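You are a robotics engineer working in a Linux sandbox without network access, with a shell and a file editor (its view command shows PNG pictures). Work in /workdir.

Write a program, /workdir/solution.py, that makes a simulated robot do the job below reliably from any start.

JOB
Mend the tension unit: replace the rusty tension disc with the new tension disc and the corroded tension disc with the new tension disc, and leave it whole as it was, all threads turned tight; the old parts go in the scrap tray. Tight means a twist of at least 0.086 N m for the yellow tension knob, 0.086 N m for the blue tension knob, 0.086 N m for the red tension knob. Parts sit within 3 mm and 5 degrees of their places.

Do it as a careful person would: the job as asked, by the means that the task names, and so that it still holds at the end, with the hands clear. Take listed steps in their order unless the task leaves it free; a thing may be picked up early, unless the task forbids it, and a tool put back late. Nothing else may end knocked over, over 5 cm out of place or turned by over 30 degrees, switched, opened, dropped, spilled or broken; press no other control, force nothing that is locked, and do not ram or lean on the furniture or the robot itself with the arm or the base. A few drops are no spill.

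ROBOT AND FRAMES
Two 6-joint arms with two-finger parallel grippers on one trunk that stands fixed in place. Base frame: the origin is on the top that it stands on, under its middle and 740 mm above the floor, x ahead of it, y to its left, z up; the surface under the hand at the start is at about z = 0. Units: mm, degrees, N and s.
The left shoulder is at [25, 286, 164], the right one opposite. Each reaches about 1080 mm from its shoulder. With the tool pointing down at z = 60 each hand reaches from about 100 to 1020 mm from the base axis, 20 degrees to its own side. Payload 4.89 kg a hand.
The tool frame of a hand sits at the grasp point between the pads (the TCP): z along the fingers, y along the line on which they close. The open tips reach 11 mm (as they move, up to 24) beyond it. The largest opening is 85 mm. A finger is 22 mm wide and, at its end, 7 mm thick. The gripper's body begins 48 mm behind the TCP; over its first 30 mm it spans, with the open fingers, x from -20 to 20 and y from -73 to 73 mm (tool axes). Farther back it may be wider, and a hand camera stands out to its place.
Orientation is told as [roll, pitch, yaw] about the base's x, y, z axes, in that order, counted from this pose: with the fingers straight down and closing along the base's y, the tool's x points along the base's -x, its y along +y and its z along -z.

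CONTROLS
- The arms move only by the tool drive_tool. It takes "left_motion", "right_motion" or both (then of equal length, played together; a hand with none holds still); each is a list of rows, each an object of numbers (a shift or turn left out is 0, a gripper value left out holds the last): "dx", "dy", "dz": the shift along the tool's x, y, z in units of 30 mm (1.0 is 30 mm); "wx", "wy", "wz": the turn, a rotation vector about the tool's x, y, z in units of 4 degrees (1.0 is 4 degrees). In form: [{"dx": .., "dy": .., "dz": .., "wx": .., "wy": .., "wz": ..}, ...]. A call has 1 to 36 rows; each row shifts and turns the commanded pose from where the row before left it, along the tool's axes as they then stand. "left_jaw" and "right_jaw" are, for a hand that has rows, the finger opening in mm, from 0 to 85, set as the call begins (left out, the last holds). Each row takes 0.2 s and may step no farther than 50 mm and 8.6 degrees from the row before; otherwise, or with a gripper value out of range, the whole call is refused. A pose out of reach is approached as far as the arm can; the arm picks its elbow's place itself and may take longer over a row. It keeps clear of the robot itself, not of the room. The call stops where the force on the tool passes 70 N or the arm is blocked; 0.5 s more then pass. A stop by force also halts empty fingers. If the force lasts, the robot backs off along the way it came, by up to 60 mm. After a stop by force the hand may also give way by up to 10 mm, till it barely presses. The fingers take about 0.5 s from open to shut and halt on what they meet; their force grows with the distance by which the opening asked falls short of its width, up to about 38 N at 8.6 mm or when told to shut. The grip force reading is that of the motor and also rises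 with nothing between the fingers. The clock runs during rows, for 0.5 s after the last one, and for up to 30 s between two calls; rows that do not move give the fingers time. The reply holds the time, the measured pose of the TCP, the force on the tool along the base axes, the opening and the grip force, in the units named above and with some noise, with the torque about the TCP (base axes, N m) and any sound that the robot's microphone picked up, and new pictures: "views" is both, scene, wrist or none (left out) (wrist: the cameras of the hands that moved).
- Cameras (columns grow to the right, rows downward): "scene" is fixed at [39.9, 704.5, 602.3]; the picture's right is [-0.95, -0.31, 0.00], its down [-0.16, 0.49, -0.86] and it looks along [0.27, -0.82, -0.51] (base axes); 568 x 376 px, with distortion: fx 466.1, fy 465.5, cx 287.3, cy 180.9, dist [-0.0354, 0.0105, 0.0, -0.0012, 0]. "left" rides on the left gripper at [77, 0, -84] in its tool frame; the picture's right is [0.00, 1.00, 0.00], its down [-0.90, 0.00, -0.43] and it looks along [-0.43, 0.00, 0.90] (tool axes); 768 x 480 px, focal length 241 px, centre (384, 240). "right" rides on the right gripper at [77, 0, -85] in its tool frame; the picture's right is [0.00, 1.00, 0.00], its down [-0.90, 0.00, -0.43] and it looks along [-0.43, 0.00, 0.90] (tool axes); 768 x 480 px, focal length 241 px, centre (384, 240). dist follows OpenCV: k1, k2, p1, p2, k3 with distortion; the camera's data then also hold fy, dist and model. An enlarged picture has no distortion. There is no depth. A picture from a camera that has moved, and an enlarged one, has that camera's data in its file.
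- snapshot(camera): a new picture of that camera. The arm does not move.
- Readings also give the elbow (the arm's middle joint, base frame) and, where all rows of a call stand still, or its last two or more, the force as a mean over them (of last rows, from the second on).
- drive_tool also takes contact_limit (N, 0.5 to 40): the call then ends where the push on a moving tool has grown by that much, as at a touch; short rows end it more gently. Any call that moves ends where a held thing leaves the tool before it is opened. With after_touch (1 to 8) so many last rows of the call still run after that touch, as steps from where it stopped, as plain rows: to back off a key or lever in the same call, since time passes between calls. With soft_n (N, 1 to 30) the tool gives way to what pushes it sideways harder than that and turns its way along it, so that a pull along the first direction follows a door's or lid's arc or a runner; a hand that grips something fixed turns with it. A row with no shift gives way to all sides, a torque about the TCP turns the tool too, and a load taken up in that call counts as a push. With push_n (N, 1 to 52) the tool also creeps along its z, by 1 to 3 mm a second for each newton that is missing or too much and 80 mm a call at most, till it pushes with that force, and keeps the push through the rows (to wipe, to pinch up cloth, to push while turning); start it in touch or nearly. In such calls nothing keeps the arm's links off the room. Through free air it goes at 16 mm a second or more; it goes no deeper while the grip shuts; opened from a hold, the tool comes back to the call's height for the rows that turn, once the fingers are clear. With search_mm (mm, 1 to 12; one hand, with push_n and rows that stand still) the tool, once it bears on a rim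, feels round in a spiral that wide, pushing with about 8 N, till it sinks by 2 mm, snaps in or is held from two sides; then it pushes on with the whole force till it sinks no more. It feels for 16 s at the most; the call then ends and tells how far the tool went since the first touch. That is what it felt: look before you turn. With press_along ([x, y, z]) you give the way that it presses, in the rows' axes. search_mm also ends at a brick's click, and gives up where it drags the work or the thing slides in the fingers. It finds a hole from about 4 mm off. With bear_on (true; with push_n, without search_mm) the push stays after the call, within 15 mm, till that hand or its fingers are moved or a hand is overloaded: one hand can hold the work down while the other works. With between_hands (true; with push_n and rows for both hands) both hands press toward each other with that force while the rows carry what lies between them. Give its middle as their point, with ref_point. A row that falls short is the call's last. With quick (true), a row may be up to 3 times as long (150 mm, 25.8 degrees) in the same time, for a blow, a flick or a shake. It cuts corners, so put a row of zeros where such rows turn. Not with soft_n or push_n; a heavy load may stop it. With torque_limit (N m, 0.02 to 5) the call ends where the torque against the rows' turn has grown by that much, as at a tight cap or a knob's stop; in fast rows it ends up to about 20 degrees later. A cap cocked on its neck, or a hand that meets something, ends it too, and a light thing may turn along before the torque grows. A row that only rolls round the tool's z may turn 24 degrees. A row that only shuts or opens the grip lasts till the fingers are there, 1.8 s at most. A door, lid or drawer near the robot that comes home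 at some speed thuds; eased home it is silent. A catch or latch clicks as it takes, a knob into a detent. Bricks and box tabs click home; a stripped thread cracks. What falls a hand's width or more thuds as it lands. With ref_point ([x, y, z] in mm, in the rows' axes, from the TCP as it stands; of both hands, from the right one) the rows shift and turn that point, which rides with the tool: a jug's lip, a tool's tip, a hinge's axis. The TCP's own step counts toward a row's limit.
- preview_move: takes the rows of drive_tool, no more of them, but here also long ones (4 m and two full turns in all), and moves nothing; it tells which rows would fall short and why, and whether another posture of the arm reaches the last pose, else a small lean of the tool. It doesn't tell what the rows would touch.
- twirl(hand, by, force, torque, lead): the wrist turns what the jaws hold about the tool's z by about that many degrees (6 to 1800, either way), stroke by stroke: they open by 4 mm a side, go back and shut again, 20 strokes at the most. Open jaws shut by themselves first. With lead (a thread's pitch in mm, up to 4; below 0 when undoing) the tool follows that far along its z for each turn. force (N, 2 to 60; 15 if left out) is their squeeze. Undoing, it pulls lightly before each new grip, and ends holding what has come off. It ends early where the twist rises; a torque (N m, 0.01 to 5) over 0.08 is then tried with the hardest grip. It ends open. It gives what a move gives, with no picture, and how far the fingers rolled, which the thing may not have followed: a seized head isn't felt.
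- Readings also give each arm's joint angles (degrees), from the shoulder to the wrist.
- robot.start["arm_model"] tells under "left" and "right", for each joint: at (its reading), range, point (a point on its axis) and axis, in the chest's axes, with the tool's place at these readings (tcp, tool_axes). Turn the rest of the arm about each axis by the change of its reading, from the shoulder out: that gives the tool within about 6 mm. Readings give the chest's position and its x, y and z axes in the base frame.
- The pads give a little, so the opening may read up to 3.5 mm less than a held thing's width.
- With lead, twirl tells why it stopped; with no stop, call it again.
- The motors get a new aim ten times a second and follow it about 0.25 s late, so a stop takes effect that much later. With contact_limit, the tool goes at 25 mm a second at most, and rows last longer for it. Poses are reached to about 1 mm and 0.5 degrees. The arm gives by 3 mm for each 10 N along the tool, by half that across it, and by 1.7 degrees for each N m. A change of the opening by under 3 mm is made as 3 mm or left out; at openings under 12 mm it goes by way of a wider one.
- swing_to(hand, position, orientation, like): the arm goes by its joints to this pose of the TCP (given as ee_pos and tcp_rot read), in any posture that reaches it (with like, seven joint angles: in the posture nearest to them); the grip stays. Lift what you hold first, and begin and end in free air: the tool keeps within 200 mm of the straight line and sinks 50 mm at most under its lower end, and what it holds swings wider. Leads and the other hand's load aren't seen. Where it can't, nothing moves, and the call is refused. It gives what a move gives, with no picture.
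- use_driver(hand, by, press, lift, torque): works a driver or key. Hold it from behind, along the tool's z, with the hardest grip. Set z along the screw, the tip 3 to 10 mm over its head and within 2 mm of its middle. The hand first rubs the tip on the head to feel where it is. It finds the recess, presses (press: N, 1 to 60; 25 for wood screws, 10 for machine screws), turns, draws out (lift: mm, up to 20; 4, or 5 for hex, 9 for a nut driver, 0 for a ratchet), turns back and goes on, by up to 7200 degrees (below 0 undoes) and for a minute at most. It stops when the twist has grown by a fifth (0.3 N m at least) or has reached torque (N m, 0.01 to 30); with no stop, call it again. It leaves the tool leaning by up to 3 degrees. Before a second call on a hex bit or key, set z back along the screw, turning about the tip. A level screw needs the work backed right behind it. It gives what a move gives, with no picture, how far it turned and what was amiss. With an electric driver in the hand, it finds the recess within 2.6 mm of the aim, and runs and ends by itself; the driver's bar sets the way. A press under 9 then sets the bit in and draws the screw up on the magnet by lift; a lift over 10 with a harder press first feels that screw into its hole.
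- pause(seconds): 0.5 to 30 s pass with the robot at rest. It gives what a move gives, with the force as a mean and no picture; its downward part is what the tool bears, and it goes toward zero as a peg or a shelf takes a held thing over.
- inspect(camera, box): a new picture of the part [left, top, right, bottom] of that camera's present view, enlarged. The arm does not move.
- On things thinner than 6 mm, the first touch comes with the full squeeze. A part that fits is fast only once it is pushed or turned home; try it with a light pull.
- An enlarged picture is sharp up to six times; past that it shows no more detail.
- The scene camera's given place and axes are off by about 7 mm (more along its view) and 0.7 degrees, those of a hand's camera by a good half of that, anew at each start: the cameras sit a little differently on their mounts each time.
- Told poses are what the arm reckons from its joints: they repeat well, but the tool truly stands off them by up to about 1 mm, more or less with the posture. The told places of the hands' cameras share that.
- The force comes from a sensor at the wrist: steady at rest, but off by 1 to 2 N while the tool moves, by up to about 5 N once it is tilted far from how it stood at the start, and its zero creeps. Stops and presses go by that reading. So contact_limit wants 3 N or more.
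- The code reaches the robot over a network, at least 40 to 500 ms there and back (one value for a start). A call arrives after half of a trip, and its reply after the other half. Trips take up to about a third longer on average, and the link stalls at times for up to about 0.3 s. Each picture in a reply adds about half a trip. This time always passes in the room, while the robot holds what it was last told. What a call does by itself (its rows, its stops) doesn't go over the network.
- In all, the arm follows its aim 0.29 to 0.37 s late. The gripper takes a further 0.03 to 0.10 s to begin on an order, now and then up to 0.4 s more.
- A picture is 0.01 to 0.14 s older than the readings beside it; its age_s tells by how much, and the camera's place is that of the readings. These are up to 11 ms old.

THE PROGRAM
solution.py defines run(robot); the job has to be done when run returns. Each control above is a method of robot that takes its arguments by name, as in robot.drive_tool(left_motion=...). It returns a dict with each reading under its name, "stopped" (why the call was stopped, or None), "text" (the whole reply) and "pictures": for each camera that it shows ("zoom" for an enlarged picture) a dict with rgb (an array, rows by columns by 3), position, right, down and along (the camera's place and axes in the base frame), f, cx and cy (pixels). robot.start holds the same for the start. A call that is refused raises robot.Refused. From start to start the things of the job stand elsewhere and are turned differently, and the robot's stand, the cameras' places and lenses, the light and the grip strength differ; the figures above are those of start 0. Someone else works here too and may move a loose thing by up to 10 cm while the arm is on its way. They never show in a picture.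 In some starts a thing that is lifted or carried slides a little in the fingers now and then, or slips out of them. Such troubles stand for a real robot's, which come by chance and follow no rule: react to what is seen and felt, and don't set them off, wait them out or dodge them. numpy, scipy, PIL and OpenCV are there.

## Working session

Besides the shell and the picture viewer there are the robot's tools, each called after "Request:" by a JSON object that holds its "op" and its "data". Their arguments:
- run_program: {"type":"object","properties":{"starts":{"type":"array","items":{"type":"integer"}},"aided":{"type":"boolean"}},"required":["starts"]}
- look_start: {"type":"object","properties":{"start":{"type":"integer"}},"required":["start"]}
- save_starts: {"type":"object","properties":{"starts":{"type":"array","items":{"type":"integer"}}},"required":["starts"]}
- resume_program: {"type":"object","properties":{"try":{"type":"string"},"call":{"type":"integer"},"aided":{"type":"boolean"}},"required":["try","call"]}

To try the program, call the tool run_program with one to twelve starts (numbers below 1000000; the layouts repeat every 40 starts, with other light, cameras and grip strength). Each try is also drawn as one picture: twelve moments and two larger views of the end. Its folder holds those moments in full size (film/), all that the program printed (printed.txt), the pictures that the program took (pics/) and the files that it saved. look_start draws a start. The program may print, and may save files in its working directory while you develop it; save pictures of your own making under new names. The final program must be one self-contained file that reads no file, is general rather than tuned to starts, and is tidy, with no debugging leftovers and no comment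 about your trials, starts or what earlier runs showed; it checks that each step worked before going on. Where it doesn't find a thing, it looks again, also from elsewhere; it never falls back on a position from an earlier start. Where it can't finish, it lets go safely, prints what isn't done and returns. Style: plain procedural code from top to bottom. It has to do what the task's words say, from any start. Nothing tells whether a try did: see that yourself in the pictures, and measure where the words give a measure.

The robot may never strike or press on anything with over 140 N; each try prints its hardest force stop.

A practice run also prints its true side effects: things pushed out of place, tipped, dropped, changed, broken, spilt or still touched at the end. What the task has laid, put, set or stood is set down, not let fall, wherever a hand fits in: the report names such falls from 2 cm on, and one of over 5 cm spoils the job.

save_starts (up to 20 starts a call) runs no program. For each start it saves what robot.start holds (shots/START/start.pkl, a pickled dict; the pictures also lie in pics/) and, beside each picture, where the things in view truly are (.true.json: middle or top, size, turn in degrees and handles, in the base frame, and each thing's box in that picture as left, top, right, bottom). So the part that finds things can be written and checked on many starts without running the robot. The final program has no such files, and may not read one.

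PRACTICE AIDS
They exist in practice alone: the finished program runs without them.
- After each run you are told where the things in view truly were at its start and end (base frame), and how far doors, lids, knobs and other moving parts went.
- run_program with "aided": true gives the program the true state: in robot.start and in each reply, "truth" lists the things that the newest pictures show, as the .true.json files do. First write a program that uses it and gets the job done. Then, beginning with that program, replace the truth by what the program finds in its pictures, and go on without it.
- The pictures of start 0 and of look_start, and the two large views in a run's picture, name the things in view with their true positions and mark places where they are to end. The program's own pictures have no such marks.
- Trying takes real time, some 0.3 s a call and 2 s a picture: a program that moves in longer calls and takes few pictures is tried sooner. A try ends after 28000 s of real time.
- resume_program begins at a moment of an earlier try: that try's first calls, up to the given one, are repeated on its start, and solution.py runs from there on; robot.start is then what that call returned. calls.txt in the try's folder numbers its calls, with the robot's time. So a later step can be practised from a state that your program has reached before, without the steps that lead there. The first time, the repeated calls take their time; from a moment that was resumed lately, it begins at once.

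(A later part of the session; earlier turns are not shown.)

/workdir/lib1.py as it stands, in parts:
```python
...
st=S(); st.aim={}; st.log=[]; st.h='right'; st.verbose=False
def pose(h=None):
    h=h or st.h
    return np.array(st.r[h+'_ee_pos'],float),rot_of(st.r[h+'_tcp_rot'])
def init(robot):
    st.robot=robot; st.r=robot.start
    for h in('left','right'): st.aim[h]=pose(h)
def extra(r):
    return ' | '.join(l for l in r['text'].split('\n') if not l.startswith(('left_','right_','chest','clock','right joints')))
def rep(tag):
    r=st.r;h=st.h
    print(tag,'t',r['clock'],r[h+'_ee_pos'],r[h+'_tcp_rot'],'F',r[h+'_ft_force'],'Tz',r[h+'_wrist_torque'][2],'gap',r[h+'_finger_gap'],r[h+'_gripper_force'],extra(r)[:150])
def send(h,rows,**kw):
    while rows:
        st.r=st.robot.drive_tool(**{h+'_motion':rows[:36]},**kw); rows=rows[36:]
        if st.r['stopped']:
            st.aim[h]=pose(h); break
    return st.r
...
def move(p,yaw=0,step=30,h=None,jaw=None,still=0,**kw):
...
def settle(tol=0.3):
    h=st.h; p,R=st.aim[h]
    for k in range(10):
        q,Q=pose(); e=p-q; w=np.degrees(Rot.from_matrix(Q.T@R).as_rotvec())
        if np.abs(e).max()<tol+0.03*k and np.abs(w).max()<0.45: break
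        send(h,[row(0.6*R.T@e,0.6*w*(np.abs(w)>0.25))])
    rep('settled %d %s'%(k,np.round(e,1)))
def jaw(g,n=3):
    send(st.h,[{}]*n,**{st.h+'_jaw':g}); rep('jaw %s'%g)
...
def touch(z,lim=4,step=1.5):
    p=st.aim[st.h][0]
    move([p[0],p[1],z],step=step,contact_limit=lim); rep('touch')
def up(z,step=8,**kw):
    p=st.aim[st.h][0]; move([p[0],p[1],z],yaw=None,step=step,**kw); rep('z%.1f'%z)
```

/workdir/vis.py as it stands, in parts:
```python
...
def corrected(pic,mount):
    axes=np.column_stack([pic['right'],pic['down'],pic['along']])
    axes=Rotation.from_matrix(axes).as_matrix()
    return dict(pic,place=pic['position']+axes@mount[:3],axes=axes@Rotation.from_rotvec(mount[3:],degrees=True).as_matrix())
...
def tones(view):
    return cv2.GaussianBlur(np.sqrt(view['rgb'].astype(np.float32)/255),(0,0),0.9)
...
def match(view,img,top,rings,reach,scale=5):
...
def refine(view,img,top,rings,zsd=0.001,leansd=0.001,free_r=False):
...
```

View /workdir/v/a.png

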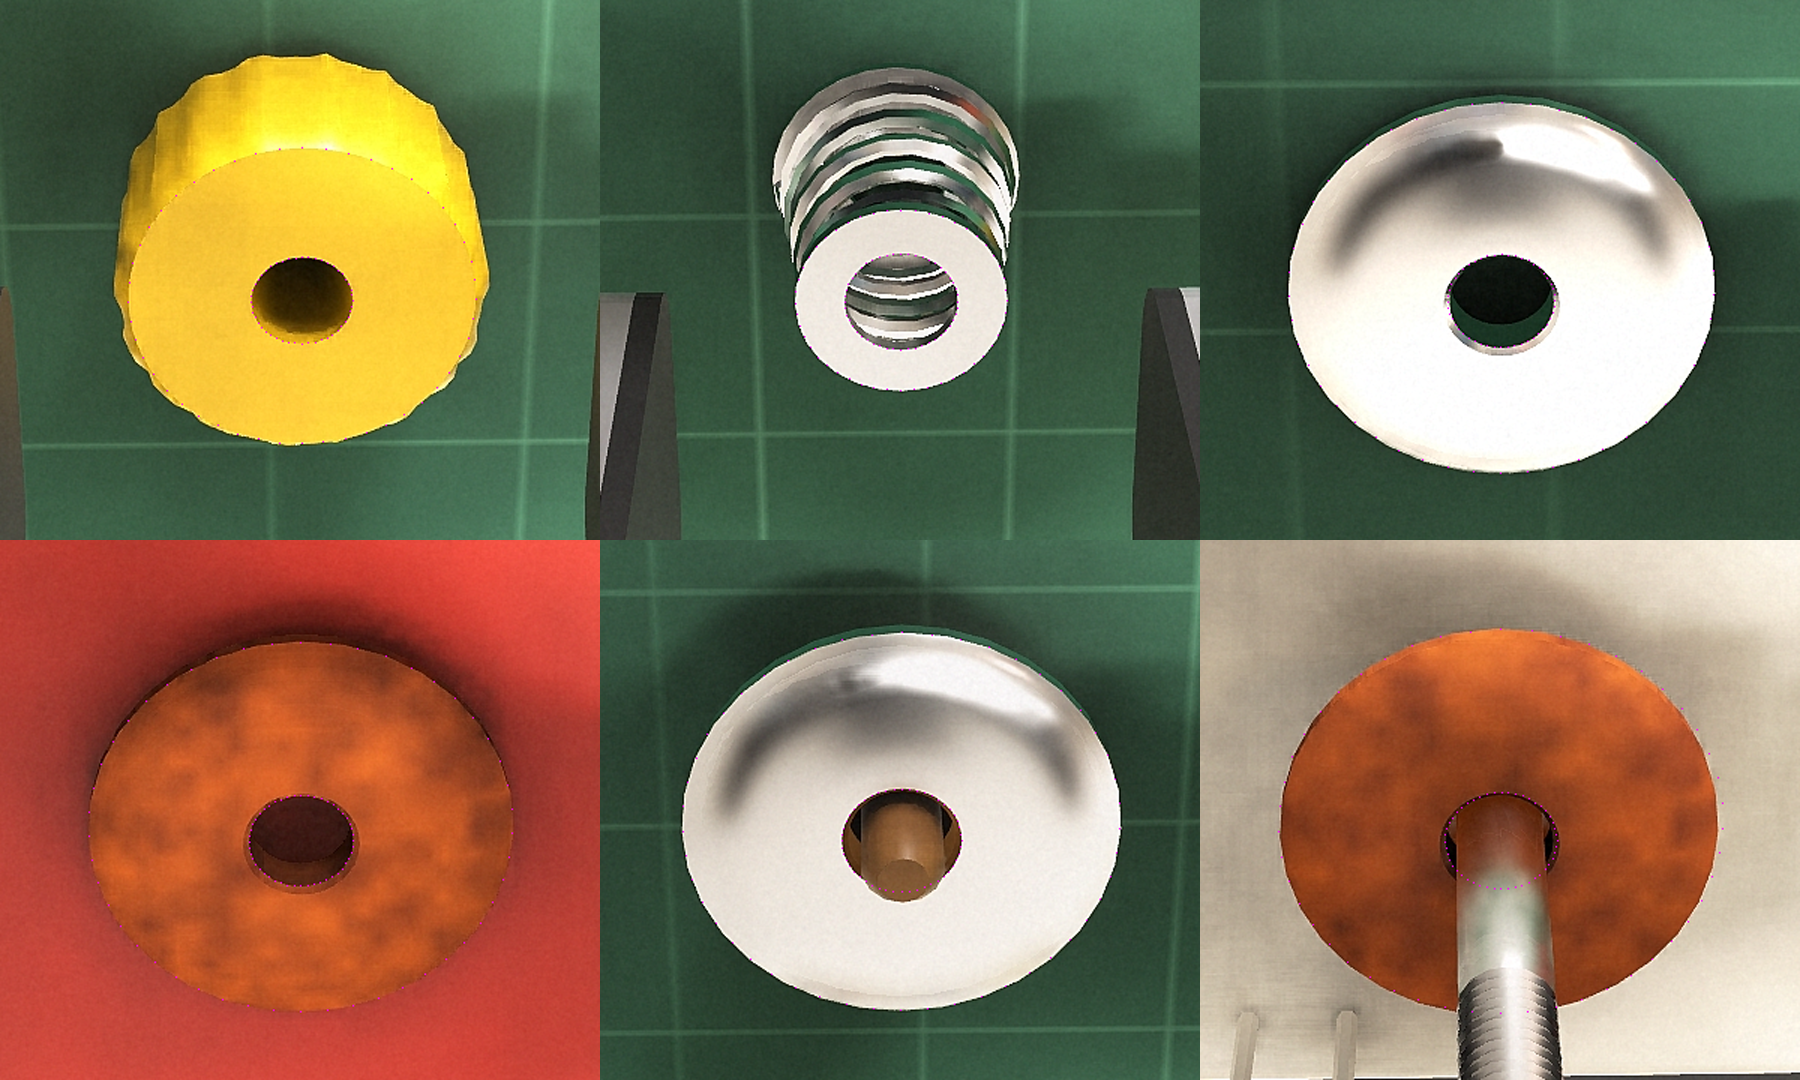

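```bash
cd /workdir; cat > t_hand.py <<'E'
import pickle,time
from vis import *
np.set_printoptions(precision=2,suppress=True,linewidth=150)
L=pickle.load(open('runs/007_start5/log.pkl','rb')); mount=pickle.load(open('mount5.pkl','rb'))
RINGS=dict(knob=[(3.35,0),(11.5,0)],spring=[(3.72,0),(7.0,0)],disc=[(4.08,0),(14.95,1.45)])
Z=dict(knob=11,spring=11,upper=20,rusty=18,new=18)
for e in L:
    n,w=e['tag'].split('_'); n=n.rstrip('2')
    if w not in('held','low','over','on'): continue
    kind=n if n in RINGS else 'disc'
    v=corrected(e['pic'],mount); img=tones(v); p,R=e['pose']
    t=time.time()
    S,top=max((match(v,img,p+[0,0,-Z[n]+dz],RINGS[kind],7) for dz in np.arange(-6,6.1,1.5)),key=lambda a:a[0])
    x,q=refine(v,img,top,RINGS[kind],zsd=5,leansd=10)
    x2,q2=refine(v,img,top,RINGS[kind],zsd=5)
    print('%14s'%e['tag'],round(float(S),2),R.T@(x[:3]-p),x[3:5],np.array(q),'|',R.T@(x2[:3]-p),np.array(q2),round(time.time()-t,2))
E
python3 t_hand.py
```

```text
     knob_held 0.85 [-0.35  0.04 10.34] [ 0.58 -0.27] [0.99 0.95] | [-0.16  0.04 10.1 ] [0.99 0.95] 0.07
      knob_low 0.87 [-0.59  0.21 10.09] [ 0.49 -0.42] [1.  0.9] | [-0.33  0.2   9.77] [1.   0.94] 0.08
   spring_held 0.79 [ 0.1   0.39 10.63] [-0.21  0.02] [0.85 0.98] | [ 0.07  0.39 10.66] [0.85 0.98] 0.06
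    spring_low 0.86 [ 0.1   0.32 11.17] [-0.17 -0.07] [0.93 1.  ] | [ 0.12  0.32 11.14] [0.93 1.  ] 0.06
    upper_held 0.8 [ 0.2   0.31 20.33] [-0.47 -0.26] [0.82 0.75] | [ 0.29  0.3  20.2 ] [0.85 0.72] 0.09
     upper_low 0.82 [ 0.32  0.35 20.52] [-0.41 -0.25] [0.97 0.79] | [ 0.43  0.34 20.36] [0.97 0.78] 0.09
    rusty_held 0.74 [ 0.03  0.28 17.88] [-0.03  0.11] [0.59 0.68] | [-0.04  0.28 17.99] [0.58 0.69] 0.1
     rusty_low 0.64 [-0.2   0.13 18.02] [-0.01 -0.08] [0.6  0.64] | [-0.16  0.13 17.96] [0.62 0.67] 0.1
      new_held 0.79 [-0.28  0.02 18.15] [0.07 0.28] [0.74 0.75] | [-0.43  0.03 18.37] [0.73 0.73] 0.09
      new_over 0.84 [-0.37  0.21 18.67] [-0.04 -0.23] [0.89 0.74] | [-0.23  0.21 18.47] [0.9  0.76] 0.09
   upper2_held 0.79 [ 0.54 -0.08 20.36] [0.23 0.24] [0.75 0.82] | [ 0.42 -0.08 20.54] [0.73 0.8 ] 0.09
   upper2_over 0.8 [ 0.01 -0.11 20.35] [ 0.21 -0.17] [0.86 0.75] | [ 0.11 -0.11 20.2 ] [0.86 0.77] 0.09
  spring2_held 0.7 [-0.34  0.25 10.76] [-0.12  0.  ] [0.88 0.9 ] | [-0.36  0.26 10.78] [0.88 0.91] 0.06
  spring2_over 0.79 [-0.11  0.12 10.93] [-0.2  0. ] [0.88 0.96] | [-0.12  0.12 10.95] [0.88 0.96] 0.06
    knob2_held 0.87 [-0.66  0.06 11.07] [-0.05  0.13] [1.   0.91] | [-0.73  0.06 11.16] [1.   0.91] 0.07
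     knob_over 0.86 [-0.96 -0.23 10.83] [-0.04  0.15] [0.99 0.95] | [-1.04 -0.23 10.94] [0.99 0.95] 0.07
       knob_on 0.86 [-0.52  0.2  10.84] [-0.05  0.18] [0.99 0.91] | [-0.62  0.2  10.96] [0.98 0.92] 0.07
```

```bash
cd /workdir; awk '$2>276 && $2<285' runs/007_start5/calls.txt | tr '\n' ';'; cat lib1.py > solution.py; cat >> solution.py <<'E'
def tr(*names):
    t=st.robot.snapshot(camera='right')['truth']
    print('    ',[(x['name'][:5],x['centre'],x['tilt']) for x in t if any(n in x['name'] for n in names) and abs(x['centre'][1]-25)<20 and x['centre'][0]<300])
def run(robot):
    init(robot); h='right'; P=(269.8,24.9)
    move([*P,135],jaw=40)
    for tip in (59.6,59.0,58.4,57.0,56.5,56.0):
        move([*P,95],jaw=40); up(tip+23.4); settle(0.2); jaw(21); up(tip+33); tr('disc'); touch(tip+22); jaw(40)
    up(57.6+23.4); settle(); jaw(21)
    for off in ((1.2,0),(0,-2),(-2,2)):
        up(118); move([P[0]+off[0],P[1]+off[1],118]); settle(); touch(108,step=1)
        t=st.r['clock']; send(h,[{}]*3,push_n=4,search_mm=4); st.aim[h]=pose(); rep('search'); print(extra(st.r)); tr('disc')
E
```

```text
48 276.1 s drive_tool;49 277.9 s drive_tool;50 278.3 s inspect;51 280.3 s drive_tool;52 281.9 s drive_tool;53 283.6 s drive_tool;54 284.0 s inspect;
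```

Request:
{"op": "resume_program", "data": {"try": "007_start5", "call": 51, "aided": true}}

```text
start 5: the program ran to its end; ended at 433 s after 89 calls; force stops 0; side effects: tn high0 is still touched; picture: runs/011_start5/film.png
truly, at the start (base frame, mm): tension disc middle [370.0, -210.0, 23.0], turned -90.0 degrees; tension disc middle [270.0, 25.0, 59.0], turned -90.0 degrees; tension spring middle [270.0, 25.0, 70.0], turned -90.0 degrees; tension disc middle [270.0, -40.0, 55.0], turned -90.0 degrees; tension disc middle [270.0, -40.0, 59.0], turned -90.0 degrees; tension spring middle [270.0, -40.0, 70.0], turned -90.0 degrees; tension disc middle [370.0, -280.0, 23.0], turned -90.0 degrees; tension disc middle [270.0, -105.0, 59.0], turned -90.0 degrees; tension spring middle [270.0, -105.0, 70.0], turned -90.0 degrees; yellow tension knob middle [270.0, 25.0, 87.0], turned -90.0 degrees; blue tension knob middle [270.0, -40.0, 87.0], turned -90.0 degrees; red tension knob middle [270.0, -105.0, 87.0], turned -90.0 degrees; rusty tension disc middle [270.0, 25.0, 55.0], turned -90.0 degrees; corroded tension disc middle [270.0, -105.0, 55.0], turned -90.0 degrees; tray top [290.0, 175.0, 13.0], turned 0.0 degrees; tension unit leaflet middle [584.0, -61.0, 133.0], turned -86.0 degrees
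truly, at the end (base frame, mm): tension disc middle [370.0, -210.0, 23.0], turned -90.0 degrees; tension disc middle [269.0, 26.0, 59.0], turned -90.0 degrees; tension spring middle [355.0, 20.0, 18.0], turned -90.0 degrees; tension disc middle [270.0, -40.0, 55.0], turned -90.0 degrees; tension disc middle [270.0, -40.0, 59.0], turned -90.0 degrees; tension spring middle [270.0, -40.0, 70.0], turned -90.0 degrees; tension disc middle [370.0, -280.0, 23.0], turned -90.0 degrees; tension disc middle [270.0, -105.0, 59.0], turned -90.0 degrees; tension spring middle [270.0, -105.0, 70.0], turned -90.0 degrees; blue tension knob middle [270.0, -40.0, 87.0], turned -90.0 degrees; red tension knob middle [270.0, -105.0, 87.0], turned -90.0 degrees; rusty tension disc middle [270.0, 25.0, 55.0], turned -90.0 degrees; corroded tension disc middle [270.0, -105.0, 55.0], turned -90.0 degrees; tray top [290.0, 175.0, 13.0], turned 0.0 degrees; tension bracket middle [270.0, -40.0, 50.0], turned -90.0 degrees; repair board middle [310.0, -40.0, 15.0], turned -90.0 degrees
d pose now lies on the row's line, as far along as t
search t 399.7 [269.8, 24.6, 81.3] [0.0, 0.5, -0.1] F [-0.2, 0.1, 0.6] Tz 0.01 gap 29.6 33.4 the right tool went since the first touch: [-1.4, -0.3, -33.3] | stopped in row 3 (right hand): it sank and bears again, or is held from two sides; th
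the right tool went since the first touch: [-1.4, -0.3, -33.3] | stopped in row 3 (right hand): it sank and bears again, or is held from two sides; the commanded pose is now the measured one
     [('tensi', [270.0, 25.0, 59.0], 0), ('rusty', [270.0, 25.0, 55.0], 0)]
z118.0 t 402.3 [269.7, 24.8, 117.4] [0.0, 0.5, -0.1] F [0.0, 0.0, -0.8] Tz -0.03 gap 29.6 33.0 
settled 2 [-0.3 -0.1  0. ] t 405.9 [270.1, 23.0, 118.0] [-0.1, 0.0, -0.1] F [-0.5, 0.0, -0.6] Tz -0.04 gap 29.6 33.0 
touch t 408.1 [270.1, 23.1, 114.5] [-0.1, 0.0, -0.1] F [0.0, 0.0, 0.2] Tz -0.02 gap 29.6 33.4 stopped in row 7 (right hand): the force on the tool changed by as much as was asked; the commanded pose now lies on the row's line, as far along as t
search t 415.9 [269.2, 23.9, 81.2] [0.1, 0.0, -0.1] F [0.0, 0.0, 1.0] Tz 0.0 gap 29.6 33.3 the right tool went since the first touch: [-0.7, 0.9, -33.4] | stopped in row 3 (right hand): it sank and bears again, or is held from two sides; the
the right tool went since the first touch: [-0.7, 0.9, -33.4] | stopped in row 3 (right hand): it sank and bears again, or is held from two sides; the commanded pose is now the measured one
     [('tensi', [270.0, 24.0, 59.0], 0), ('rusty', [270.0, 25.0, 55.0], 0)]
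z118.0 t 418.5 [269.2, 24.0, 118.3] [0.2, 0.0, -0.1] F [-0.2, -0.1, -0.3] Tz -0.03 gap 29.6 32.9 
settled 1 [-0.3  0.  -0.2] t 421.0 [268.1, 26.9, 118.2] [0.2, 0.0, -0.1] F [0.2, 0.0, -0.3] Tz -0.03 gap 29.6 33.1 
touch t 423.2 [267.9, 27.1, 114.7] [0.1, 0.0, -0.1] F [-0.5, 0.3, 0.3] Tz -0.02 gap 29.6 33.2 stopped in row 7 (right hand): the force on the tool changed by as much as was asked; the commanded pose now lies on the row's line, as far along as t
search t 432.2 [269.3, 25.3, 81.3] [-0.4, 0.1, -0.1] F [0.1, 0.5, 0.8] Tz 0.02 gap 29.6 33.5 the right tool went since the first touch: [1.5, -1.6, -33.4] | stopped in row 3 (right hand): it sank and bears again, or is held from two sides; the
the right tool went since the first touch: [1.5, -1.6, -33.4] | stopped in row 3 (right hand): it sank and bears again, or is held from two sides; the commanded pose is now the measured one
     [('tensi', [269.0, 26.0, 59.0], 0), ('rusty', [270.0, 25.0, 55.0], 0)]
```

```bash
cd /workdir; R=$(ls -d runs/* | tail -1); echo $R; grep -E '^(    |jaw 21)' $R/printed.txt | cut -c1-170 | head -12
```

```text
runs/011_start5
jaw 21 t 292.5 [270.1, 25.3, 84.7] [-0.2, 0.0, 0.1] F [-0.6, -0.4, 5.0] Tz -0.01 gap 21.3 0.0 
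     [('tensi', [270.0, 25.0, 59.0], 0), ('rusty', [270.0, 25.0, 55.0], 0)]
jaw 21 t 311.1 [269.6, 25.1, 82.5] [-0.2, 0.0, 0.1] F [0.3, 0.1, 0.0] Tz -0.02 gap 28.9 30.2 
     [('tensi', [269.0, 25.0, 68.0], 0), ('rusty', [270.0, 25.0, 55.0], 0)]
jaw 21 t 331.5 [270.4, 24.9, 82.2] [0.2, -0.1, -0.3] F [0.1, 0.0, -0.4] Tz 0.0 gap 29.3 32.9 
     [('tensi', [270.0, 25.0, 69.0], 1), ('rusty', [270.0, 25.0, 55.0], 0)]
jaw 21 t 348.8 [270.1, 24.7, 80.3] [0.2, -0.1, 0.2] F [0.1, 0.0, 0.0] Tz -0.01 gap 30.0 27.2 
     [('tensi', [270.0, 25.0, 68.0], 0), ('rusty', [270.0, 25.0, 55.0], 0)]
jaw 21 t 359.9 [269.9, 25.0, 79.9] [-0.3, 0.0, 0.2] F [-0.1, 0.2, 0.7] Tz 0.01 gap 30.0 27.6 
     [('tensi', [270.0, 25.0, 68.0], 0), ('rusty', [270.0, 25.0, 55.0], 0)]
jaw 21 t 375.9 [269.9, 25.0, 79.5] [0.2, -0.1, 0.2] F [0.3, 0.4, 0.4] Tz -0.02 gap 30.0 33.7 
     [('tensi', [270.0, 25.0, 68.0], 0), ('rusty', [270.0, 25.0, 55.0], 0)]
```

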